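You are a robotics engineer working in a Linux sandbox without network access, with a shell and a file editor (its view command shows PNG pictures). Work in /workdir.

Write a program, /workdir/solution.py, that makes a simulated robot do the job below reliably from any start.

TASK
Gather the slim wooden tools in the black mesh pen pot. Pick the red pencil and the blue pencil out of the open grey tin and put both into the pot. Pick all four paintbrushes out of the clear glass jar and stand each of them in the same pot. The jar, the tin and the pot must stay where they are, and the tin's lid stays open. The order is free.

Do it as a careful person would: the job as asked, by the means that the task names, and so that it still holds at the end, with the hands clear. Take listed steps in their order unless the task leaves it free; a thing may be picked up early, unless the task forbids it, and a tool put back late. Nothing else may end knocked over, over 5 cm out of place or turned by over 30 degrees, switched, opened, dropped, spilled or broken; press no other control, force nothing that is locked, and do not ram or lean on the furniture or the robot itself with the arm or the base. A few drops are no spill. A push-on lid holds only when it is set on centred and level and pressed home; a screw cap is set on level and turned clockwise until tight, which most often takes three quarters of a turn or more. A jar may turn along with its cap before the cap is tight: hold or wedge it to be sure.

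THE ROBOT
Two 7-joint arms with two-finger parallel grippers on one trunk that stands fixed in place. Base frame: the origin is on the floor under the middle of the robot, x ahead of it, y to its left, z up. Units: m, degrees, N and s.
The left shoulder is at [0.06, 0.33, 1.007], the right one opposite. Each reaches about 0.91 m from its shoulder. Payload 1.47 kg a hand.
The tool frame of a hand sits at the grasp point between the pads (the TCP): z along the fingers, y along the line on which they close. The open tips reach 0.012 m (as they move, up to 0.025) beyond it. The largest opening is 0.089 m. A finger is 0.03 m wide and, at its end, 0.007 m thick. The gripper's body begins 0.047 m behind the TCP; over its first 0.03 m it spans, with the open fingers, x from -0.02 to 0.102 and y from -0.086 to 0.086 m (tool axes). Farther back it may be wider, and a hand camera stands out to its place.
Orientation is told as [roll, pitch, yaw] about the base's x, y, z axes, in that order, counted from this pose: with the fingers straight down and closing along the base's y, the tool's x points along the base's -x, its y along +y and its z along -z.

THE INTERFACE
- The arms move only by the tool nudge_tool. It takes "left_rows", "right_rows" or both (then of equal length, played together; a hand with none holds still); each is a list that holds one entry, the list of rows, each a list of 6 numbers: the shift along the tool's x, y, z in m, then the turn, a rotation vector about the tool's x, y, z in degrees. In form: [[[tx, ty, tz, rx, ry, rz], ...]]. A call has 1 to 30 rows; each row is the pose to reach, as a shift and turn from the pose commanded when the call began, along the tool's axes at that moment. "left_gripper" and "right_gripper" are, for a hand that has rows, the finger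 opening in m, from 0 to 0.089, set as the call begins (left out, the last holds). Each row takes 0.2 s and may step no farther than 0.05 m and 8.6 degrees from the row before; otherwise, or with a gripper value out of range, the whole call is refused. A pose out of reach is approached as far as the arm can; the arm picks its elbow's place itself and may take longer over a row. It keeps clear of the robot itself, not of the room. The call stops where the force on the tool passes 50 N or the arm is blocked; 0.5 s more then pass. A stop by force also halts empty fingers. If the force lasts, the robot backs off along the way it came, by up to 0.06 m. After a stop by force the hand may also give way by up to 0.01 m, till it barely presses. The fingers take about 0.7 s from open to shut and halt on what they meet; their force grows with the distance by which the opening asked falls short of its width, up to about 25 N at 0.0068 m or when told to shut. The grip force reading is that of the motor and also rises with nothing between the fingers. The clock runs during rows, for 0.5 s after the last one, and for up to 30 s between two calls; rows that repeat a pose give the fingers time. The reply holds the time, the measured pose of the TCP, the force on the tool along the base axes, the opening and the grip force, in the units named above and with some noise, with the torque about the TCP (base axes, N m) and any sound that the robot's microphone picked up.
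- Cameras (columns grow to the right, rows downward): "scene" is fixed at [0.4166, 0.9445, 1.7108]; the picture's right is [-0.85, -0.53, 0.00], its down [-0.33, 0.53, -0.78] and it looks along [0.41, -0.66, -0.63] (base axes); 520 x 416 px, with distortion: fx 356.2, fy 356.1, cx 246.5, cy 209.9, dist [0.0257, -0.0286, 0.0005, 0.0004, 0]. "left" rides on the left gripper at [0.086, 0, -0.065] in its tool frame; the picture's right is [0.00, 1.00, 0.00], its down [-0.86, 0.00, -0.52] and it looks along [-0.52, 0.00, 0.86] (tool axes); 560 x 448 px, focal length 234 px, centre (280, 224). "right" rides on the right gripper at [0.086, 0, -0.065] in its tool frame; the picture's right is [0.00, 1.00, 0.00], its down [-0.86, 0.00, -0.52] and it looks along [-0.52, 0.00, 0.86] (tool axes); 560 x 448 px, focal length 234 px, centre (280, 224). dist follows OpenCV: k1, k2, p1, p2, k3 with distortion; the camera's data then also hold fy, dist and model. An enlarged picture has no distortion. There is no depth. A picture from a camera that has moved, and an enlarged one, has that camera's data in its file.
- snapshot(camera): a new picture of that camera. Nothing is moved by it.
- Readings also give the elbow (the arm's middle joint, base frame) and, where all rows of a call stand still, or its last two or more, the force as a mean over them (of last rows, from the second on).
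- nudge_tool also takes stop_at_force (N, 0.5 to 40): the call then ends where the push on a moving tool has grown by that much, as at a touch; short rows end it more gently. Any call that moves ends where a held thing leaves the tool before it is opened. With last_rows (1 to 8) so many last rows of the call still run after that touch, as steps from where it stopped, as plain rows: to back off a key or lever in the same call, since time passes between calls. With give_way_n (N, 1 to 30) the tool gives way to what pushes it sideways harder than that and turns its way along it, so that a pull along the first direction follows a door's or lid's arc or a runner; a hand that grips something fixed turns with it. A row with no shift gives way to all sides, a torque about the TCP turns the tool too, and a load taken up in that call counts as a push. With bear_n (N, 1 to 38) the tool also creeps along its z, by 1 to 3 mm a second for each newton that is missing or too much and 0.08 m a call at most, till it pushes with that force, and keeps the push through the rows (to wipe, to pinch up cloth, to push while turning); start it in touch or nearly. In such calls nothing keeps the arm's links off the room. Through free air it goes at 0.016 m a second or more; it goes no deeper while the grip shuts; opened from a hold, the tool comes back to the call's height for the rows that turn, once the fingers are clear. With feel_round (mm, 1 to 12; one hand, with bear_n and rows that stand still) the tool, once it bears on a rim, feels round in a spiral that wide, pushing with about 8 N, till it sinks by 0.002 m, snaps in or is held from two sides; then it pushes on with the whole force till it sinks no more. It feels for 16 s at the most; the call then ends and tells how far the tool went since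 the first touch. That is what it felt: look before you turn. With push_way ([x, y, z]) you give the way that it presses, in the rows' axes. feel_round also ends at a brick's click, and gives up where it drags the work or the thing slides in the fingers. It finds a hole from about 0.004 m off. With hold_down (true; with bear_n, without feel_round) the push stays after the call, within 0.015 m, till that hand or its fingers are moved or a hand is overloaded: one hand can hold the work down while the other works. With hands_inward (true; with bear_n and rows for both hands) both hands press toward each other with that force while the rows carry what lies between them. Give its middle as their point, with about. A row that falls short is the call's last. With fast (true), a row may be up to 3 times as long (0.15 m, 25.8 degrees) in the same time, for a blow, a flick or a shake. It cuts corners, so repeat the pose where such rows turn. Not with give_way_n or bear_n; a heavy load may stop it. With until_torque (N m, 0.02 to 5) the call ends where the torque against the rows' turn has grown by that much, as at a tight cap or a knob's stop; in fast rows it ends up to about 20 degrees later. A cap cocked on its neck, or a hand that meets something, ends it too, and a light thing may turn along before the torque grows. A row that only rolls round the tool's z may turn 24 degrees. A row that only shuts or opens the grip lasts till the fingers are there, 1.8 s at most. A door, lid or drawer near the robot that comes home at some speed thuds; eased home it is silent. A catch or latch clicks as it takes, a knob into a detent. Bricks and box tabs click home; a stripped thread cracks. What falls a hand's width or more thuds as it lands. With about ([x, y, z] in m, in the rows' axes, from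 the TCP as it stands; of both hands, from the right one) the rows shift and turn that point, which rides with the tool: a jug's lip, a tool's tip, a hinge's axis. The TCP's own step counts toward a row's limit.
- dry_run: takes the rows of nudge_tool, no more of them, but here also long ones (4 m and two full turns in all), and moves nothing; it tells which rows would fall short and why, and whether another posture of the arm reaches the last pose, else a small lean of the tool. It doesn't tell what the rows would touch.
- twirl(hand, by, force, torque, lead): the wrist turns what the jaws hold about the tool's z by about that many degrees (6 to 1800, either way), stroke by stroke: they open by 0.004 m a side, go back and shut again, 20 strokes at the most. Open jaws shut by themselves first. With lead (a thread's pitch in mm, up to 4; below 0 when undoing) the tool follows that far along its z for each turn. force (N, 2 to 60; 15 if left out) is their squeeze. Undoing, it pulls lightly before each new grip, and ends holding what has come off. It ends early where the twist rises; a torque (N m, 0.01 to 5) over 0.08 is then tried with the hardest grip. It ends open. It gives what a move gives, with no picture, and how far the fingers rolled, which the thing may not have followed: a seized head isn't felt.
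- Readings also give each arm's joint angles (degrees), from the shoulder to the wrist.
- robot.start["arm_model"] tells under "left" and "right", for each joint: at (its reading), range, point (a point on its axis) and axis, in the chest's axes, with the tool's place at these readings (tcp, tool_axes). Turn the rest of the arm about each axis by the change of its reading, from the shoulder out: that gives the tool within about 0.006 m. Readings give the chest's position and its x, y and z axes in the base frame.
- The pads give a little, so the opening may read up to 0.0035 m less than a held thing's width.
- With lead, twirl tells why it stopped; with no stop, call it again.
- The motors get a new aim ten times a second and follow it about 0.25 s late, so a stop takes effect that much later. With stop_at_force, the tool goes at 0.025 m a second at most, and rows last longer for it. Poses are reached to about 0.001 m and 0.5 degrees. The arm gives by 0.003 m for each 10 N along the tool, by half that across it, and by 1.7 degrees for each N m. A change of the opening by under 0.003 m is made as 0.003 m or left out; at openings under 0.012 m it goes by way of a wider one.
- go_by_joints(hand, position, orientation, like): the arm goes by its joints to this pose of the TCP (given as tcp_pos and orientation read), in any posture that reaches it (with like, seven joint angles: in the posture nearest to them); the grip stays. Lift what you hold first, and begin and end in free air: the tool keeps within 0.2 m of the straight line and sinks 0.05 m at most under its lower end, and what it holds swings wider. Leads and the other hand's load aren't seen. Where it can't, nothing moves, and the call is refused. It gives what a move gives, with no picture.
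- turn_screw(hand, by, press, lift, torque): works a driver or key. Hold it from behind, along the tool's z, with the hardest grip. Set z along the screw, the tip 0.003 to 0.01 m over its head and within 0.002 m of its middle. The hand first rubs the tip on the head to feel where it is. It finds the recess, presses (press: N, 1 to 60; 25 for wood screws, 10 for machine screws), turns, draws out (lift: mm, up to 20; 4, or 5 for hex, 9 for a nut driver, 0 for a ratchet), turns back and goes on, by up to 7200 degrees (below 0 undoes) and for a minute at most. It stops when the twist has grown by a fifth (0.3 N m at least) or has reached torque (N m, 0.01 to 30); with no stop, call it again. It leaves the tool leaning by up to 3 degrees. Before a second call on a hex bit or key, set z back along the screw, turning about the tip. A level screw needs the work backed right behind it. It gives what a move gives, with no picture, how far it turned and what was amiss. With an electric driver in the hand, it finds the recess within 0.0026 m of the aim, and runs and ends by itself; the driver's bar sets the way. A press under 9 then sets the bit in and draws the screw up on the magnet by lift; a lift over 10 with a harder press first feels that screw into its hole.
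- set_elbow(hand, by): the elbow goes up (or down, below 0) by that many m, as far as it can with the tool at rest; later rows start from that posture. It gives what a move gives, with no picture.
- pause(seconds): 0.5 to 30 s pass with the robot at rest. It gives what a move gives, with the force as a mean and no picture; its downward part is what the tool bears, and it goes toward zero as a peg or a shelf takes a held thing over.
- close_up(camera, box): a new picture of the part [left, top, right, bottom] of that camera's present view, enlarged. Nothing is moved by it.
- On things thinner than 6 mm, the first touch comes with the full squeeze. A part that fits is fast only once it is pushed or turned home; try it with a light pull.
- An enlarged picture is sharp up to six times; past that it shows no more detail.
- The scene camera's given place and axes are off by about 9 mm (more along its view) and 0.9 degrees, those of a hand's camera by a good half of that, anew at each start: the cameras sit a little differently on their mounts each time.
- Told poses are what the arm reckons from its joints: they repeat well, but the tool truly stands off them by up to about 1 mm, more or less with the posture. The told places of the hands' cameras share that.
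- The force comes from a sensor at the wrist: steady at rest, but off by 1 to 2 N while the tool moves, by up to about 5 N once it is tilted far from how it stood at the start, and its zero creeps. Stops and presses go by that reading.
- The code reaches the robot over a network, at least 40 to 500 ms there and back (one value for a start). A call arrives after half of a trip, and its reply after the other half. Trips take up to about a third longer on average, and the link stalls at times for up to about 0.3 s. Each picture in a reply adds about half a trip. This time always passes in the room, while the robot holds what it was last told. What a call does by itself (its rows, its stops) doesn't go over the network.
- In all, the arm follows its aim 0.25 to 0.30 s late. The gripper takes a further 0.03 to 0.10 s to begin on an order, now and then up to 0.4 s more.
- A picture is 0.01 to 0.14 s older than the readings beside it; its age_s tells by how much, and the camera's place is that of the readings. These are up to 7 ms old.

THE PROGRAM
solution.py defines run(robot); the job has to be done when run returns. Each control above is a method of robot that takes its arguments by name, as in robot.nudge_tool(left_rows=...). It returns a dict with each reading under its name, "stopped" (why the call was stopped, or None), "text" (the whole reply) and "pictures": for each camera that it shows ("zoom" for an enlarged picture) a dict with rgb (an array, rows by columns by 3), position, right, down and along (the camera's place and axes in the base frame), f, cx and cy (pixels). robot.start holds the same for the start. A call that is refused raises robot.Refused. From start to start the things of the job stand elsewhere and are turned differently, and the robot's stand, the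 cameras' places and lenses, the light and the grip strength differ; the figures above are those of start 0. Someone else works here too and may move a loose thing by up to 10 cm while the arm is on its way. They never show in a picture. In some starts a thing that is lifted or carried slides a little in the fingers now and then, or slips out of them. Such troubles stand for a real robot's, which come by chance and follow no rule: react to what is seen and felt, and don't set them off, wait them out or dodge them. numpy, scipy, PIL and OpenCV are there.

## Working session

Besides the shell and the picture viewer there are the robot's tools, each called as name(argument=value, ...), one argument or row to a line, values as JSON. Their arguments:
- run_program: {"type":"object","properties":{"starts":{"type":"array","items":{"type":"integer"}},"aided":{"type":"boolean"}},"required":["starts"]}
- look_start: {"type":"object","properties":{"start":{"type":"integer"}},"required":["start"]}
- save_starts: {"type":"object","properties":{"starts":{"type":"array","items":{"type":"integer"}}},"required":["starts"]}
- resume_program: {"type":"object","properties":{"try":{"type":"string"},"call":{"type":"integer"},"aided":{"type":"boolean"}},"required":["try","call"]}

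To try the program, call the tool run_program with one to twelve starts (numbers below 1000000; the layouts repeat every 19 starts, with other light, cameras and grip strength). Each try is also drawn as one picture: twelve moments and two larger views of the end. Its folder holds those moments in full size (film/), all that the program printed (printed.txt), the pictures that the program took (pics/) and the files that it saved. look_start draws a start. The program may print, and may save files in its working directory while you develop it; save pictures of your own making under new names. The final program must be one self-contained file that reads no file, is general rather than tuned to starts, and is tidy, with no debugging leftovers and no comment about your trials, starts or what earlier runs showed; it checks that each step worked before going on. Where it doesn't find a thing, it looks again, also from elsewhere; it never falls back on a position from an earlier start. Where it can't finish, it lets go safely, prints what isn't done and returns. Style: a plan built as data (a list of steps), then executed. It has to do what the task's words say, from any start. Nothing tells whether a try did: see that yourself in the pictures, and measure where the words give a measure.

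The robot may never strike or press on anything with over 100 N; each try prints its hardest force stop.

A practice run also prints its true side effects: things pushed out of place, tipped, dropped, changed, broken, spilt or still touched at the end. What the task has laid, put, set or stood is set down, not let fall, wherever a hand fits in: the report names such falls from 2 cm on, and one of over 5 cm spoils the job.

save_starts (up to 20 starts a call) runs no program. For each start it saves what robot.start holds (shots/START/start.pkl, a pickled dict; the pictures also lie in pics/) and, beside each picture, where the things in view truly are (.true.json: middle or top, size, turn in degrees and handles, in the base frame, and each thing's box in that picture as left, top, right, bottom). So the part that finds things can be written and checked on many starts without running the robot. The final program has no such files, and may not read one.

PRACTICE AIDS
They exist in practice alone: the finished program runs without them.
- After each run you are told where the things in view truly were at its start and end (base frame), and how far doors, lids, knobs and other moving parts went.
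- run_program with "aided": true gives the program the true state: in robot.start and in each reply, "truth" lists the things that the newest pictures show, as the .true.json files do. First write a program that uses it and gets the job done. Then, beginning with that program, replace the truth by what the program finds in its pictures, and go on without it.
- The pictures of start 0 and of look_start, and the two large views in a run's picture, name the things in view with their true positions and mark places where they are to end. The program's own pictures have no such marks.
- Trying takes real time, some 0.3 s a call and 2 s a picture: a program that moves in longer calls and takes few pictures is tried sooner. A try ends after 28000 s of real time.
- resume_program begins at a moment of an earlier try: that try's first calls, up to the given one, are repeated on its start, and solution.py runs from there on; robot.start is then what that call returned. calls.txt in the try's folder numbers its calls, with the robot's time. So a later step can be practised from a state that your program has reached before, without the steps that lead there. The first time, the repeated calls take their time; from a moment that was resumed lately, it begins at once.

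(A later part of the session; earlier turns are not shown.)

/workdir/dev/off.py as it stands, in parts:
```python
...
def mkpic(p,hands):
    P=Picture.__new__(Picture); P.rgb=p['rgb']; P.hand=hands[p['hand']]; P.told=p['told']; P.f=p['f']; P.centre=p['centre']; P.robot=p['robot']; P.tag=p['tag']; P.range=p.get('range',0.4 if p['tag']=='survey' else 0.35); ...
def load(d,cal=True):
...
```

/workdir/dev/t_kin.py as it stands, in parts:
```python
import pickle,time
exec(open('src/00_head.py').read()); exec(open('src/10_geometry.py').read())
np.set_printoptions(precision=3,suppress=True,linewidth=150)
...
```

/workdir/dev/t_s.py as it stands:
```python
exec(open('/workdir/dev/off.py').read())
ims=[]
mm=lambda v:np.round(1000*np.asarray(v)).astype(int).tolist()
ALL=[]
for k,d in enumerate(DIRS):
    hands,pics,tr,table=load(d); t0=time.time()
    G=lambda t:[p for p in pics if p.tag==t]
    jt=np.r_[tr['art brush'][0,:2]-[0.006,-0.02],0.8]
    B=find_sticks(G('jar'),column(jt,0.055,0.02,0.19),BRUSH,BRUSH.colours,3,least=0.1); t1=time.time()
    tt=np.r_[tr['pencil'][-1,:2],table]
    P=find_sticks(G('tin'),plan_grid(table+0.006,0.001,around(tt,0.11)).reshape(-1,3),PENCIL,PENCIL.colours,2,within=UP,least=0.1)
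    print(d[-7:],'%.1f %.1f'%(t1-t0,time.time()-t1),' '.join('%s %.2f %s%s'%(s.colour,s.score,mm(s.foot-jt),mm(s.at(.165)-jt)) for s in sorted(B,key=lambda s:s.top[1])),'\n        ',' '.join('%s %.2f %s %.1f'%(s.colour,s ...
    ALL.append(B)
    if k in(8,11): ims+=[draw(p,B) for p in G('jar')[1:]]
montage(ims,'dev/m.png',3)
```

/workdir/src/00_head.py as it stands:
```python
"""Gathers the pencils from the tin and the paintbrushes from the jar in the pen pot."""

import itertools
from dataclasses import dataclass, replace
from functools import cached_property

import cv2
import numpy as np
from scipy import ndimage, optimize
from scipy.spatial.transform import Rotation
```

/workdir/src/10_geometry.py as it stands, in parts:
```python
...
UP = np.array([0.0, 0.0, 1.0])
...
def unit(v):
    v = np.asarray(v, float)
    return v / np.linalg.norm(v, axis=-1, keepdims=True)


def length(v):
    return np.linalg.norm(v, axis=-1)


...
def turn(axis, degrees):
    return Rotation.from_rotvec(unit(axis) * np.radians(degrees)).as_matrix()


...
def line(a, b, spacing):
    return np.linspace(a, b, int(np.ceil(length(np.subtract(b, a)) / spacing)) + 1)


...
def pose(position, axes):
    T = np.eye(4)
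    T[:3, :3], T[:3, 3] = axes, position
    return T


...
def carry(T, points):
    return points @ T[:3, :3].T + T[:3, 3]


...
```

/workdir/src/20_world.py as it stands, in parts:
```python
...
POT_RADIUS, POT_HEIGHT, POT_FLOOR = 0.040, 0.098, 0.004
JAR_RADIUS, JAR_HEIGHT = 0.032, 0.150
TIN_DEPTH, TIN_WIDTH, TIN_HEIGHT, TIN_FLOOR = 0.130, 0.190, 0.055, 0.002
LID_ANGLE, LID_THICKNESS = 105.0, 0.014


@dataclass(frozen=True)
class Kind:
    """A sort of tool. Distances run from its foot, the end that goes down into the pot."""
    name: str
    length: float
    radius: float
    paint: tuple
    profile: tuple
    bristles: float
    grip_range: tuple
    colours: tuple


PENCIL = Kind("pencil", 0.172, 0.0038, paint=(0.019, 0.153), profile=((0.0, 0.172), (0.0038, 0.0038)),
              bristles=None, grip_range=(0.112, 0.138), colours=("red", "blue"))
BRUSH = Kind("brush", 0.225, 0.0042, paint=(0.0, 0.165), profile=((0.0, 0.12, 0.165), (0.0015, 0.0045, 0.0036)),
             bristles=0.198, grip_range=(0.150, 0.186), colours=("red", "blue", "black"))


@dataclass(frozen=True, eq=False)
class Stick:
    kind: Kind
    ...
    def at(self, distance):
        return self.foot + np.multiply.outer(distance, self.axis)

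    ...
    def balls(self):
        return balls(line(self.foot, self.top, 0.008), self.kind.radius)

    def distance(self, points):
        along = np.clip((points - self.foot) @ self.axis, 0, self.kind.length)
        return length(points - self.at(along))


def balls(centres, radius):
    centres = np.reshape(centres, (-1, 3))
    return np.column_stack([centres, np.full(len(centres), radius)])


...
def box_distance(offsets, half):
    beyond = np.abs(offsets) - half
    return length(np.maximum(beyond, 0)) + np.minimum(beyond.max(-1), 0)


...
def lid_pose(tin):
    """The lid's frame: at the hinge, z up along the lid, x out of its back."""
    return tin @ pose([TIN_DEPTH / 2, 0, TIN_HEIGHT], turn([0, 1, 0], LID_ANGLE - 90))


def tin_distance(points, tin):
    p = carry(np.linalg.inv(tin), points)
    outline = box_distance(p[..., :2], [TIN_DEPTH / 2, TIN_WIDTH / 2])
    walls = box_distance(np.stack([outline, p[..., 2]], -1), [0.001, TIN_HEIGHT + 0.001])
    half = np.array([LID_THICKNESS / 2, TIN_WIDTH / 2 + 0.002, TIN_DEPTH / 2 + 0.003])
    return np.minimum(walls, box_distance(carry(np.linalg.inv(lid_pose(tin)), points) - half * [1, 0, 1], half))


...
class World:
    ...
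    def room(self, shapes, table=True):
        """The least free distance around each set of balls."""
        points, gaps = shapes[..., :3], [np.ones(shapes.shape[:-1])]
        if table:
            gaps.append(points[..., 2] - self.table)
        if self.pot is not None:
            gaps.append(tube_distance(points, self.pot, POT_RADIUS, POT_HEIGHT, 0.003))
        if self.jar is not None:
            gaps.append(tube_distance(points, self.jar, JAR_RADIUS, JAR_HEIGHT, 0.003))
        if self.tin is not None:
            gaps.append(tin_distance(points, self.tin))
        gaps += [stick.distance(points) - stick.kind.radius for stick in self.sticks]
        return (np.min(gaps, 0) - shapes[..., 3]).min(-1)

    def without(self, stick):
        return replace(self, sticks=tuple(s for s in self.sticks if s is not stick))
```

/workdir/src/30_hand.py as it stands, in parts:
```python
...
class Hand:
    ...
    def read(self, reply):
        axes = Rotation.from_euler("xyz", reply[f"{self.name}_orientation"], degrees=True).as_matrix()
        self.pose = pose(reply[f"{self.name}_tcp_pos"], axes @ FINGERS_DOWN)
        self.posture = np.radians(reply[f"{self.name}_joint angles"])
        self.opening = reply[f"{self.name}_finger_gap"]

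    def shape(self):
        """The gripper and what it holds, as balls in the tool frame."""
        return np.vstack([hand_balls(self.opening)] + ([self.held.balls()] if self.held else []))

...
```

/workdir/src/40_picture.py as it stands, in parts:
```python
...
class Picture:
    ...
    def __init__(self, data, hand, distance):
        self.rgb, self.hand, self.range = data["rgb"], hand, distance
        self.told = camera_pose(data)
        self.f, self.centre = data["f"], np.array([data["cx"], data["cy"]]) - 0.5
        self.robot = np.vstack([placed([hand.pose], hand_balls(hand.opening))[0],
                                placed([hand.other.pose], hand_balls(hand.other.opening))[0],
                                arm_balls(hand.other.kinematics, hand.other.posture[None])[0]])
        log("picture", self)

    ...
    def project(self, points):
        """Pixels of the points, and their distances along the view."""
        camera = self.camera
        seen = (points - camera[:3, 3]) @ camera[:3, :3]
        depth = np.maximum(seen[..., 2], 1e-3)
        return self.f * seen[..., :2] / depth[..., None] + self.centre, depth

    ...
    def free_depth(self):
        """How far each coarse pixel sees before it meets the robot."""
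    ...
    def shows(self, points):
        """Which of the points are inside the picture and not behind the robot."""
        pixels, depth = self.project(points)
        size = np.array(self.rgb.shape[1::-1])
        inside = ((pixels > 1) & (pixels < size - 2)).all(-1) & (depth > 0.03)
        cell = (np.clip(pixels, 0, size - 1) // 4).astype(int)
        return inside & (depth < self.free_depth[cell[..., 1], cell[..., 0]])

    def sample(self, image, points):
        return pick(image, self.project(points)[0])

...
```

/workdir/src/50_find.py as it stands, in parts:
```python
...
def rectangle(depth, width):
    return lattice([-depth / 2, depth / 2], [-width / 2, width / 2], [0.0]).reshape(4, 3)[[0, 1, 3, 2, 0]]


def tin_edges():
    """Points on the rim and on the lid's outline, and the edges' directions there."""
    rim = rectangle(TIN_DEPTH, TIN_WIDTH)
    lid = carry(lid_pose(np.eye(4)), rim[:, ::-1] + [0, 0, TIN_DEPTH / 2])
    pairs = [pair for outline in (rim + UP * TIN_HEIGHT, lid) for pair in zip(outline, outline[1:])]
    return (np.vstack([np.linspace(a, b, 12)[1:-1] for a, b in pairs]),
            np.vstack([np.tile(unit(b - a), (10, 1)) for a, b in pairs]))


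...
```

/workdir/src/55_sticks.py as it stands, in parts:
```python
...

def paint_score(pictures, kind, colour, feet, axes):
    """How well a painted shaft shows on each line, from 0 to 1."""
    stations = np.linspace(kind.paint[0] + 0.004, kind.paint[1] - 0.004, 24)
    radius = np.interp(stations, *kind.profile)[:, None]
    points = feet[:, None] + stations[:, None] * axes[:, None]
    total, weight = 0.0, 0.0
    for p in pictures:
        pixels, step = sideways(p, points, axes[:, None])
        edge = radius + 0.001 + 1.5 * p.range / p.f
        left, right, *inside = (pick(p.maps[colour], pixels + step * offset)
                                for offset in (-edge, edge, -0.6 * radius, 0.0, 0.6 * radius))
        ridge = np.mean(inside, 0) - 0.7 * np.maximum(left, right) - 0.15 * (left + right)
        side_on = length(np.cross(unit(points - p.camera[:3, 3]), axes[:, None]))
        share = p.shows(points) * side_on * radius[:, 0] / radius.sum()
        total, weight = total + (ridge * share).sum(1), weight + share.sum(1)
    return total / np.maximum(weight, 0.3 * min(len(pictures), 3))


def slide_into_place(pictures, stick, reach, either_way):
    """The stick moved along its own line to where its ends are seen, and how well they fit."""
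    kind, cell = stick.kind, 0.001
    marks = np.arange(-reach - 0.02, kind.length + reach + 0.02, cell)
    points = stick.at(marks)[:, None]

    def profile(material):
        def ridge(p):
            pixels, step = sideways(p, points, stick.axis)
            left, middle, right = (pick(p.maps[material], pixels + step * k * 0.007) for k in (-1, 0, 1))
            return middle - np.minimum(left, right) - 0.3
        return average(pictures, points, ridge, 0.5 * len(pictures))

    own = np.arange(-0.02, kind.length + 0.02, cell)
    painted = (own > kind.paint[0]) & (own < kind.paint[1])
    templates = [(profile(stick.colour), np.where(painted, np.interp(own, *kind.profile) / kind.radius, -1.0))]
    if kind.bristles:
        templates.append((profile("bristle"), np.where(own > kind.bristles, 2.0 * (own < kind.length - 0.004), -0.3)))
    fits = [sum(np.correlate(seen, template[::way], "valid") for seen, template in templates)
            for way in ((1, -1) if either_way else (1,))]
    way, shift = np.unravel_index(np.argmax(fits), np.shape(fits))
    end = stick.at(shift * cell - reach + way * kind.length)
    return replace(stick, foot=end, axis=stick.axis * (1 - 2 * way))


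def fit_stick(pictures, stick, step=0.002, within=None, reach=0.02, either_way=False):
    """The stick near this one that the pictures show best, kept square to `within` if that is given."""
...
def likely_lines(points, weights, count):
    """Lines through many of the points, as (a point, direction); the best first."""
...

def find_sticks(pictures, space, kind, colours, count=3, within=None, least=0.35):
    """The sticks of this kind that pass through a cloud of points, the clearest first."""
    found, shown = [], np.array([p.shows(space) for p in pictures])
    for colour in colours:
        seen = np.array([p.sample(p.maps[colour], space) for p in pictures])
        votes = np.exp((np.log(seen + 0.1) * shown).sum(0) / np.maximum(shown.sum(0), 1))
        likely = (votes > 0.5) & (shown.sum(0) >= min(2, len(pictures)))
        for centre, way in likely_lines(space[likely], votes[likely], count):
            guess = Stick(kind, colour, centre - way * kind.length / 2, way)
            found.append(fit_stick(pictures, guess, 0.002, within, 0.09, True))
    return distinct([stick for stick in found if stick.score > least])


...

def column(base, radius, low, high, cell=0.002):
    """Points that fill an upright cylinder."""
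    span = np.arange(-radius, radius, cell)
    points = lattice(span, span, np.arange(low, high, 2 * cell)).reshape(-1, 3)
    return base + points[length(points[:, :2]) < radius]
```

View /workdir/dev/m.png

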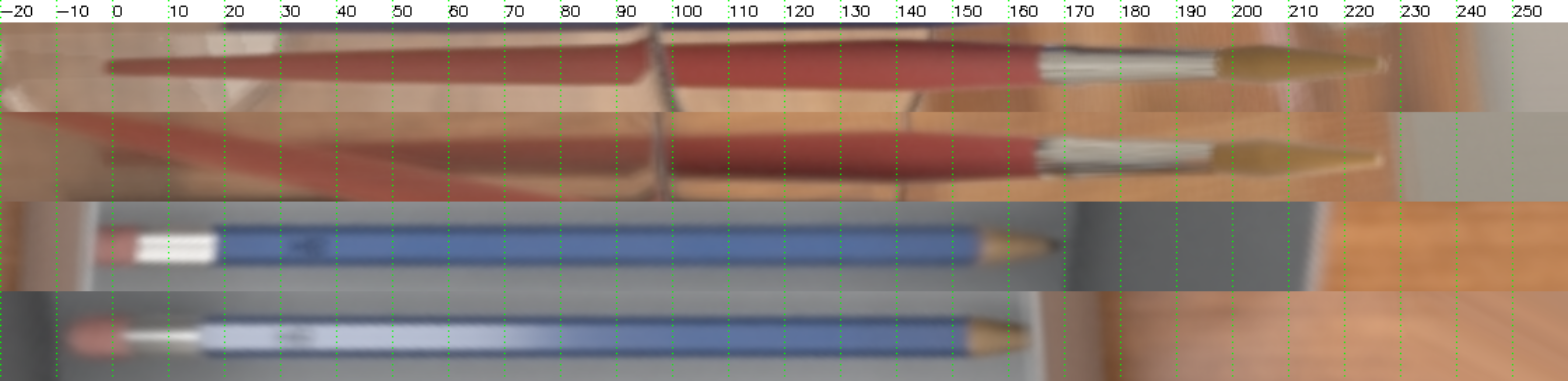

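```bash
cd /workdir; df -h . | tail -1; du -sh runs; python3 - <<'EOF'
s=open('src/20_world.py').read()
a=s.index('@dataclass(frozen=True)\nclass Kind'); b=s.index('@dataclass(frozen=True, eq=False)')
s=s[:a]+'''@dataclass(frozen=True)
class Kind:
    """A sort of tool. Distances run from its foot, the end that goes down into the pot."""
    name: str
    length: float
    radius: float
    profile: tuple   # distances, and the radii there
    paint: tuple     # where the painted shaft begins and ends
    mark: tuple      # the material that tells its ends apart, and where that begins and ends
    grips: tuple     # good places to hold it
    colours: tuple


PENCIL = Kind("pencil", 0.173, 0.0038, profile=((0.0, 0.159, 0.173), (0.0038, 0.0038, 0.001)),
              paint=(0.023, 0.159), mark=("red", 0.0, 0.009), grips=(0.116, 0.128, 0.140), colours=("red", "blue"))
BRUSH = Kind("brush", 0.225, 0.0044, profile=((0.0, 0.06, 0.14, 0.165, 0.225), (0.0013, 0.0033, 0.0044, 0.0035, 0.0025)),
             paint=(0.0, 0.165), mark=("bristle", 0.197, 0.221), grips=(0.150, 0.168, 0.180),
             colours=("red", "blue", "black"))


'''+s[b:]
s=s.replace('''        return balls(line(self.foot, self.top, 0.008), self.kind.radius)

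    def distance(self, points):
        along = np.clip((points - self.foot) @ self.axis, 0, self.kind.length)
        return length(points - self.at(along))
''','''        along = line(0.0, self.kind.length, 0.006)
        return np.column_stack([self.at(along), np.interp(along, *self.kind.profile)])

    def distance(self, points):
        """From the points to its surface."""
        along = np.clip((points - self.foot) @ self.axis, 0, self.kind.length)
        return length(points - self.at(along)) - np.interp(along, *self.kind.profile)

    def stands_in(self, base, radius, height):
        """Whether it reaches from low inside this vessel up through its mouth."""
        ends = sorted([self.foot, self.top], key=lambda end: end[2])
        low, way = ends[0] - base, unit(ends[1] - ends[0])
        if way[2] < 0.5 or low[2] > height / 2:
            return False
        return max(length(low[:2]), length((low + way * (height - low[2]) / way[2])[:2])) < radius + 0.008
''')
s=s.replace('''    return np.linspace(a, b,''','''    return np.linspace(a, b,''')
s=s.replace("gaps += [stick.distance(points) - stick.kind.radius for stick in self.sticks]","gaps += [stick.distance(points) for stick in self.sticks]")
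s=s.replace("0.130, 0.190, 0.055, 0.002\nLID_ANGLE, LID_THICKNESS = 105.0, 0.014","0.129, 0.189, 0.054, 0.002\nLID_ANGLE, LID_DEPTH, LID_WIDTH, LID_THICKNESS = 105.0, 0.134, 0.193, 0.011")
s=s.replace('''    """The lid's frame: at the hinge, z up along the lid, x out of its back."""
    return tin @ pose([TIN_DEPTH / 2, 0, TIN_HEIGHT], turn([0, 1, 0], LID_ANGLE - 90))''','''    """The middle of the lid's open side: z runs up the lid, x toward its back."""
    hinge = pose([TIN_DEPTH / 2, 0, TIN_HEIGHT], turn([0, 1, 0], LID_ANGLE - 90))
    return tin @ hinge @ pose([-0.0075, 0, LID_DEPTH / 2], np.eye(3))''')
s=s.replace('''    half = np.array([LID_THICKNESS / 2, TIN_WIDTH / 2 + 0.002, TIN_DEPTH / 2 + 0.003])
    return np.minimum(walls, box_distance(carry(np.linalg.inv(lid_pose(tin)), points) - half * [1, 0, 1], half))''','''    half = np.array([LID_THICKNESS, LID_WIDTH, LID_DEPTH + 0.004]) / 2
    return np.minimum(walls, box_distance(carry(np.linalg.inv(lid_pose(tin)), points) - half * [1, 0, 0], half))''')
s=s.replace('''    def without(self, stick):''','''    def floor(self, point):
        """The height of what lies under a point."""
        in_tin = box_distance(carry(np.linalg.inv(self.tin), point)[:2], [TIN_DEPTH / 2, TIN_WIDTH / 2]) < 0
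        return self.table + TIN_FLOOR * in_tin

    def in_pot(self, stick):
        return stick.stands_in(self.pot, POT_RADIUS, POT_HEIGHT)

    def in_jar(self, stick):
        return stick.stands_in(self.jar, JAR_RADIUS, JAR_HEIGHT)

    def without(self, stick):''')
open('src/20_world.py','w').write(s)

s=open('src/10_geometry.py').read()
s=s.replace("int(np.ceil(length(np.subtract(b, a)) / spacing)) + 1)","int(np.ceil(np.linalg.norm(np.subtract(b, a)) / spacing)) + 1)")
open('src/10_geometry.py','w').write(s)

s=open('src/50_find.py').read()
s=s.replace("lid = carry(lid_pose(np.eye(4)), rim[:, ::-1] + [0, 0, TIN_DEPTH / 2])","lid = carry(lid_pose(np.eye(4)), rectangle(LID_DEPTH, LID_WIDTH)[:, ::-1])")
open('src/50_find.py','w').write(s)

s=open('src/40_picture.py').read()
s=s.replace('''        self.robot = np.vstack(''','''        self.taken = np.zeros(self.rgb.shape[:2], np.uint8)
        self.robot = np.vstack(''')
s=s.replace('''        """Which of the points are inside the picture and not behind the robot."""''','''        """Which of the points are inside the picture, and neither behind the robot nor explained."""''')
s=s.replace('''        cell = (np.clip(pixels, 0, size - 1) // 4).astype(int)
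        return inside & (depth < self.free_depth[cell[..., 1], cell[..., 0]])
''','''        u, v = np.moveaxis(np.clip(pixels + 0.5, 0, size - 1).astype(int), -1, 0)
        return inside & (depth < self.free_depth[v // 4, u // 4]) & (self.taken[v, u] == 0)

    def apart_from(self, stick):
        """The same picture with the pixels of a known stick set aside."""
        maps, rest, cover = self.maps, copy.copy(self), np.zeros_like(self.taken)
        along = line(0.0, stick.kind.length, 0.001)
        pixels, depth = self.project(stick.at(along))
        radii = (np.interp(along, *stick.kind.profile) + 0.001) * self.f / np.maximum(depth, 0.03) + 0.5
        for pixel, radius in zip(np.clip(pixels, -999, 9999).round().astype(int), radii.round().astype(int)):
            cv2.circle(cover, pixel.tolist(), int(radius), 1, -1)
        rest.taken, rest.maps = self.taken | cover, {**maps, stick.colour: maps[stick.colour] * (1 - cover)}
        return rest
''')
open('src/40_picture.py','w').write(s)
s=open('src/00_head.py').read().replace("import itertools","import copy\nimport itertools"); open('src/00_head.py','w').write(s)

s=open('src/55_sticks.py').read()
a=s.index("    templates = [(profile("); b=s.index("    fits = [sum(")
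s=s[:a]+'''    material, begin, end = kind.mark
    templates = [(profile(stick.colour), np.where(painted, np.interp(own, *kind.profile) / kind.radius, -1.0)),
                 (profile(material), 2.0 * ((own > begin) & (own < end)))]
'''+s[b:]
s=s.replace('''    end = stick.at(shift * cell - reach + way * kind.length)
    return replace(stick, foot=end, axis=stick.axis * (1 - 2 * way))''','''    return replace(stick, foot=stick.at(shift * cell - reach + way * kind.length), axis=stick.axis * (1 - 2 * way))''')
a=s.index("def find_sticks("); b=s.index("def column(")
s=s[:a]+'''def clearest_stick(pictures, space, kinds, colour, within):
    """The best-fitting stick of this colour through a cloud of points, or None."""
    seen = np.array([p.sample(p.maps[colour], space) for p in pictures])
    some = seen.sum(0) > 0.6 * min(2, len(pictures))
    space, seen = space[some], seen[:, some]
    shown = np.array([p.shows(space) for p in pictures])
    votes = (seen * shown).sum(0) / np.maximum(shown.sum(0), min(2, len(pictures)))
    likely = votes > max(0.45, np.sort(votes)[-4000:].min(initial=1))
    fits = [fit_stick(pictures, Stick(kind, colour, centre - way * kind.length / 2, way), 0.002, within, 0.09, True)
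            for centre, way in likely_lines(space[likely], votes[likely] ** 3, 2) for kind in kinds]
    return max(fits, key=lambda stick: stick.score, default=None)


def find_sticks(pictures, space, wanted, within=None):
    """Up to one stick for each wanted (kind, colour) in a cloud of points; each claims its pixels."""
    found, wanted = [], list(wanted)
    while wanted:
        kinds = {colour: list(dict.fromkeys(k for k, c in wanted if c == colour)) for _, colour in wanted}
        fits = [clearest_stick(pictures, space, kinds[colour], colour, within) for colour in kinds]
        best = max(filter(None, fits), key=lambda stick: stick.score, default=None)
        if best is None or best.score < CLEAR_ENOUGH:
            break
        found.append(best)
        wanted.remove((best.kind, best.colour))
        pictures = [p.apart_from(best) for p in pictures]
    return found


'''+s[b:]
s=s.replace("\ndef paint_score","\nCLEAR_ENOUGH = 0.3\n\n\ndef paint_score",1)
open('src/55_sticks.py','w').write(s)
s=open('dev/off.py').read()
s=s.replace("P.tag=p['tag'];","P.tag=p['tag']; P.taken=np.zeros(P.rgb.shape[:2],np.uint8);")
open('dev/off.py','w').write(s)
s=open('dev/t_s.py').read()
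s=s.replace("BRUSH,BRUSH.colours,3,least=0.1)","[(BRUSH,c) for c in BRUSH.colours]*3)").replace("PENCIL,PENCIL.colours,2,within=UP,least=0.1)","[(PENCIL,c) for c in PENCIL.colours]*2,within=UP)").replace("ALL=[]","ALL=[];CLEAR_ENOUGH=0.1")
open('dev/t_s.py','w').write(s)
EOF
python3 dev/t_s.py
```

```text
/dev/vda        252G  1.8G   80G   3% /
359M	runs
_start0 1.3 0.2 red 0.79 [5, -14, 13][8, -25, 178] black 0.72 [13, -8, 16][19, -15, 180] blue 0.76 [12, 4, 14][26, 2, 179] red 0.70 [-7, 7, 14][25, 14, 176] 
         blue 0.91 [-1, -1, 6] -89.9 red 0.85 [-34, -1, 6] -90.1
_start1 1.3 0.2 red 0.75 [5, -14, 14][7, -25, 179] black 0.70 [11, -7, 16][19, -18, 180] blue 0.71 [11, 3, 15][24, 2, 180] red 0.80 [-7, 7, 13][23, 14, 175] 
         blue 0.89 [-1, -4, 6] -89.8 red 0.85 [-35, -5, 6] -90.1
_start2 1.3 0.2 red 0.78 [5, -12, 13][8, -24, 178] black 0.67 [14, -5, 15][21, -17, 180] blue 0.70 [14, 5, 14][25, 3, 179] red 0.79 [-7, 10, 13][25, 15, 175] 
         blue 0.93 [1, -2, 6] -89.9 red 0.89 [-32, -3, 6] -90.1
_start3 1.4 0.2 red 0.79 [4, -13, 14][7, -24, 178] black 0.82 [11, -6, 15][19, -17, 180] blue 0.75 [12, 5, 15][25, 3, 179] red 0.87 [-7, 9, 13][24, 15, 175] 
         blue 0.94 [0, -1, 6] -90.1 red 0.88 [-34, -2, 6] -90.3
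_start4 1.3 0.2 red 0.82 [4, -12, 13][8, -24, 178] black 0.74 [13, -5, 15][21, -17, 180] blue 0.81 [14, 6, 13][26, 3, 178] red 0.80 [-7, 10, 13][25, 15, 175] 
         blue 0.95 [1, -3, 6] -89.8 red 0.92 [-33, -3, 6] -89.9
_start5 1.4 0.2 red 0.79 [4, -11, 14][7, -23, 178] black 0.72 [13, -5, 14][19, -16, 178] blue 0.76 [12, 6, 14][25, 4, 179] red 0.85 [-8, 10, 13][24, 16, 175] 
         red 0.89 [-34, -3, 6] -89.9 blue 0.89 [-1, -2, 6] -90.0
_start6 1.5 0.2 black 0.14 [-83, 54, 248][-11, -7, 113] red 0.80 [4, -12, 13][7, -24, 178] black 0.74 [12, -5, 15][19, -17, 180] blue 0.77 [12, 5, 14][25, 3, 179] red 0.84 [-7, 9, 14][24, 15, 176] 
         blue 0.94 [0, -2, 6] -90.2 red 0.90 [-34, -2, 6] -90.2
_start7 1.6 0.2 red 0.77 [4, -13, 12][8, -24, 177] black 0.69 [12, -6, 14][21, -17, 178] blue 0.79 [14, 4, 13][27, 4, 177] black 0.10 [100, 48, 135][-60, 16, 153] red 0.81 [-7, 9, 12][25, 14, 174] 
         blue 0.94 [-1, 0, 6] -89.9 red 0.94 [-34, 0, 6] -90.4
_start8 1.5 0.2 red 0.81 [5, -13, 12][9, -25, 177] black 0.65 [14, -6, 13][21, -17, 177] blue 0.84 [15, 5, 14][26, 4, 178] red 0.84 [-6, 9, 13][26, 15, 175] 
         blue 0.96 [1, -1, 6] -90.0 red 0.94 [-33, -1, 6] -89.5
_start9 1.2 0.2 red 0.82 [5, -12, 13][7, -24, 178] black 0.69 [11, -5, 14][21, -17, 178] blue 0.79 [13, 5, 14][26, 3, 178] red 0.82 [-6, 9, 13][25, 15, 175] 
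         blue 0.88 [0, -1, 6] -90.0 red 0.85 [-34, -1, 6] -90.1
start10 1.3 0.2 red 0.81 [4, -12, 12][7, -24, 176] black 0.63 [12, -4, 14][20, -17, 178] blue 0.79 [13, 5, 13][25, 4, 178] red 0.75 [-8, 9, 13][24, 15, 175] 
         blue 0.88 [0, -1, 6] -90.2 red 0.87 [-34, -1, 6] -90.3
start13 1.3 0.2 red 0.81 [4, -12, 13][9, -24, 178] black 0.77 [13, -5, 16][19, -16, 180] blue 0.80 [14, 5, 14][25, 4, 179] red 0.84 [-7, 9, 14][24, 16, 176] 
         blue 0.94 [0, -1, 6] -90.2 red 0.90 [-34, -2, 6] -90.2
start14 1.3 0.2 red 0.79 [4, -13, 12][8, -24, 177] black 0.77 [13, -6, 13][19, -17, 177] blue 0.73 [13, 4, 13][25, 3, 177] red 0.82 [-7, 8, 13][25, 14, 175] 
         blue 0.89 [-1, -1, 6] -89.8 red 0.84 [-35, -1, 6] -90.1
```

```bash
cd /workdir && ls src dev runs && cat src/00_head.py src/10_geometry.py
```

```text
dev:
base.py
collect.py
devlog.py
geom.py
m.png
montage.py
off.py
scenes0.png
scenes1.png
t_cal.py
t_f.py
t_kin.py
t_p.py
t_s.py
t_tin.py
t_v.py

runs:
002_start0
003_start0
004_start0
005_start1
005_start10
005_start13
005_start14
005_start2
005_start3
005_start4
005_start5
005_start6
005_start7
005_start8
005_start9

src:
00_head.py
10_geometry.py
20_world.py
30_hand.py
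40_picture.py
50_find.py
55_sticks.py
"""Gathers the pencils from the tin and the paintbrushes from the jar in the pen pot."""

import copy
import itertools
from dataclasses import dataclass, replace
from functools import cached_property

import cv2
import numpy as np
from scipy import ndimage, optimize
from scipy.spatial.transform import Rotation

# ---------------------------------------------------------------- geometry

UP = np.array([0.0, 0.0, 1.0])
FINGERS_DOWN = np.diag([-1.0, 1.0, -1.0])


def unit(v):
    v = np.asarray(v, float)
    return v / np.linalg.norm(v, axis=-1, keepdims=True)


def length(v):
    return np.linalg.norm(v, axis=-1)


def level(azimuth):
    """Horizontal unit vector at this azimuth (degrees)."""
    a = np.radians(azimuth)
    return np.stack([np.cos(a), np.sin(a), np.zeros_like(a)], -1)


def azimuth_of(v):
    return np.degrees(np.arctan2(v[..., 1], v[..., 0]))


def turn(axis, degrees):
    return Rotation.from_rotvec(unit(axis) * np.radians(degrees)).as_matrix()


def angle_between(a, b):
    return np.degrees(np.arccos(np.clip(unit(a) @ unit(b), -1, 1)))


def across(axis):
    """Two unit vectors square to the axis and to each other."""
    u = unit(np.cross(axis, UP if abs(axis[2]) < 0.9 else [1.0, 0.0, 0.0]))
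    return u, np.cross(axis, u)


def line(a, b, spacing):
    return np.linspace(a, b, int(np.ceil(np.linalg.norm(np.subtract(b, a)) / spacing)) + 1)


def ring(centre, radius, count):
    return centre + radius * level(np.arange(count) * 360.0 / count)


def pose(position, axes):
    T = np.eye(4)
    T[:3, :3], T[:3, 3] = axes, position
    return T


def frame(position, y, z):
    """Pose with its z axis along z and its y axis as near to y as can be."""
    z = unit(z)
    x = unit(np.cross(y, z))
    return pose(position, np.column_stack([x, np.cross(z, x), z]))


def shifted(T, by):
    return pose(T[:3, 3] + by, T[:3, :3])


def carry(T, points):
    return points @ T[:3, :3].T + T[:3, 3]


def step_between(A, B):
    """Shift (m) and turn (degrees) from pose A to pose B, in A's axes."""
    D = np.linalg.inv(A) @ B
    return np.r_[D[:3, 3], Rotation.from_matrix(D[:3, :3]).as_rotvec(degrees=True)]


def stepped(A, step):
    return A @ pose(step[:3], Rotation.from_rotvec(step[3:], degrees=True).as_matrix())


def straight(waypoints, shift=0.02, angle=6.0):
    """Poses on straight lines through the waypoints, without the first one."""
    path = []
    for A, B in zip(waypoints, waypoints[1:]):
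        step = step_between(A, B)
        n = int(max(1, np.ceil(length(step[:3]) / shift), np.ceil(length(step[3:]) / angle)))
        path += [stepped(A, step * (i + 1) / n) for i in range(n)]
    return path


def pointing(position, heading, tilt, spin=0.0):
    """Fingers tilted from straight down toward the heading; at spin 0 the camera is on top."""
    axes = turn(UP, heading) @ turn([0, 1, 0], -tilt) @ FINGERS_DOWN @ turn(UP, 180 + spin)
    return pose(position, axes)


class Kinematics:
    """One arm's joints, for foreseeing which poses it reaches and where its links go."""

    EASY = np.radians([15, 0, 0, 70, 0, 50, 0])
    WEIGHT = np.array([0.4, 0.3, 1.0, 0.1, 0.6, 0.1, 0.25])

    def __init__(self, start, hand):
        model = start["arm_model"][hand]
        chest = pose(start["chest position"], np.transpose(start["chest axes"]))
        self.axes = unit(model["axis"]) @ chest[:3, :3].T
        self.points = carry(chest, np.array(model["point"]))
        self.at = np.radians(model["at"])
        self.low, self.high = np.radians(np.transpose(model["range"]) + [[6], [-6]])
        self.low[5] = np.radians(12)  # a straighter wrist would flip over
        _, y, z = model["tool_axes"]
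        self.tool = chest @ frame(model["tcp"], y, z)
        self.shoulder = self.points[0]

    def forward(self, q):
        """Tool poses, joint points and joint axes for an array of postures."""
        R, t = np.broadcast_to(np.eye(3), (len(q), 3, 3)), np.zeros((len(q), 3))
        points, axes = [], []
        for axis, point, by in zip(self.axes, self.points, (q - self.at).T):
            points.append(R @ point + t)
            axes.append(R @ axis)
            R = R @ Rotation.from_rotvec(by[:, None] * axis).as_matrix()
            t = points[-1] - R @ point
        T = np.tile(np.eye(4), (len(q), 1, 1))
        T[:, :3, :3], T[:, :3, 3] = R @ self.tool[:3, :3], R @ self.tool[:3, 3] + t
        return T, np.stack(points, 1), np.stack(axes, 1)

    def solve(self, goals, q, rounds, relax=0.0):
        """Postures near q for the goal poses, and which of them are reached."""
        for i in range(rounds + 1):
            T, points, axes = self.forward(q)
            twist = Rotation.from_matrix(goals[:, :3, :3] @ T[:, :3, :3].transpose(0, 2, 1))
            miss = np.hstack([goals[:, :3, 3] - T[:, :3, 3], 0.3 * twist.as_rotvec()])
            if i == rounds:
                return q, length(miss) < 0.002
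            J = np.concatenate([np.cross(axes, T[:, None, :3, 3] - points), 0.3 * axes], 2)
            inverse = J @ np.linalg.inv(J.transpose(0, 2, 1) @ J + 1e-4 * np.eye(6))
            drift = (relax if i < rounds - 4 else 0.0) * self.WEIGHT * (self.EASY - q)
            dq = drift + np.einsum("nij,nj->ni", inverse, miss - np.einsum("nij,ni->nj", J, drift))
            dq /= np.maximum(1, np.abs(dq).max(1, keepdims=True) / 0.35)
            q = np.clip(q + dq, self.low, self.high)

    def postures(self, goals):
        """The easiest posture for each goal pose, and its strain (infinite if out of reach)."""
        seeds = self.EASY + np.radians([[0, 0, 0, 0, 0, 0, roll] for roll in (-110, 0, 110)])
        goals = np.asarray(goals)
        q, reached = self.solve(np.repeat(goals, len(seeds), 0), np.tile(seeds, (len(goals), 1)), 40, 0.5)
        near_limit = np.maximum(0, 0.35 - np.minimum(q - self.low, self.high - q))
        strain = (q - self.EASY) ** 2 @ self.WEIGHT + 20 * (near_limit ** 2).sum(1)
        strain = np.where(reached, strain, np.inf).reshape(len(goals), -1)
        best = strain.argmin(1) + np.arange(len(goals)) * len(seeds)
        return q[best], strain.min(1)

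    def follow(self, q, path):
        """The postures along a path that begins near posture q, or None if it leaves the reach."""
        postures = []
        for T in path:
            found, reached = self.solve(T[None], q[None], 3)
            if not reached[0]:
                return None
            q = found[0]
            postures.append(q)
        return np.array(postures)
```

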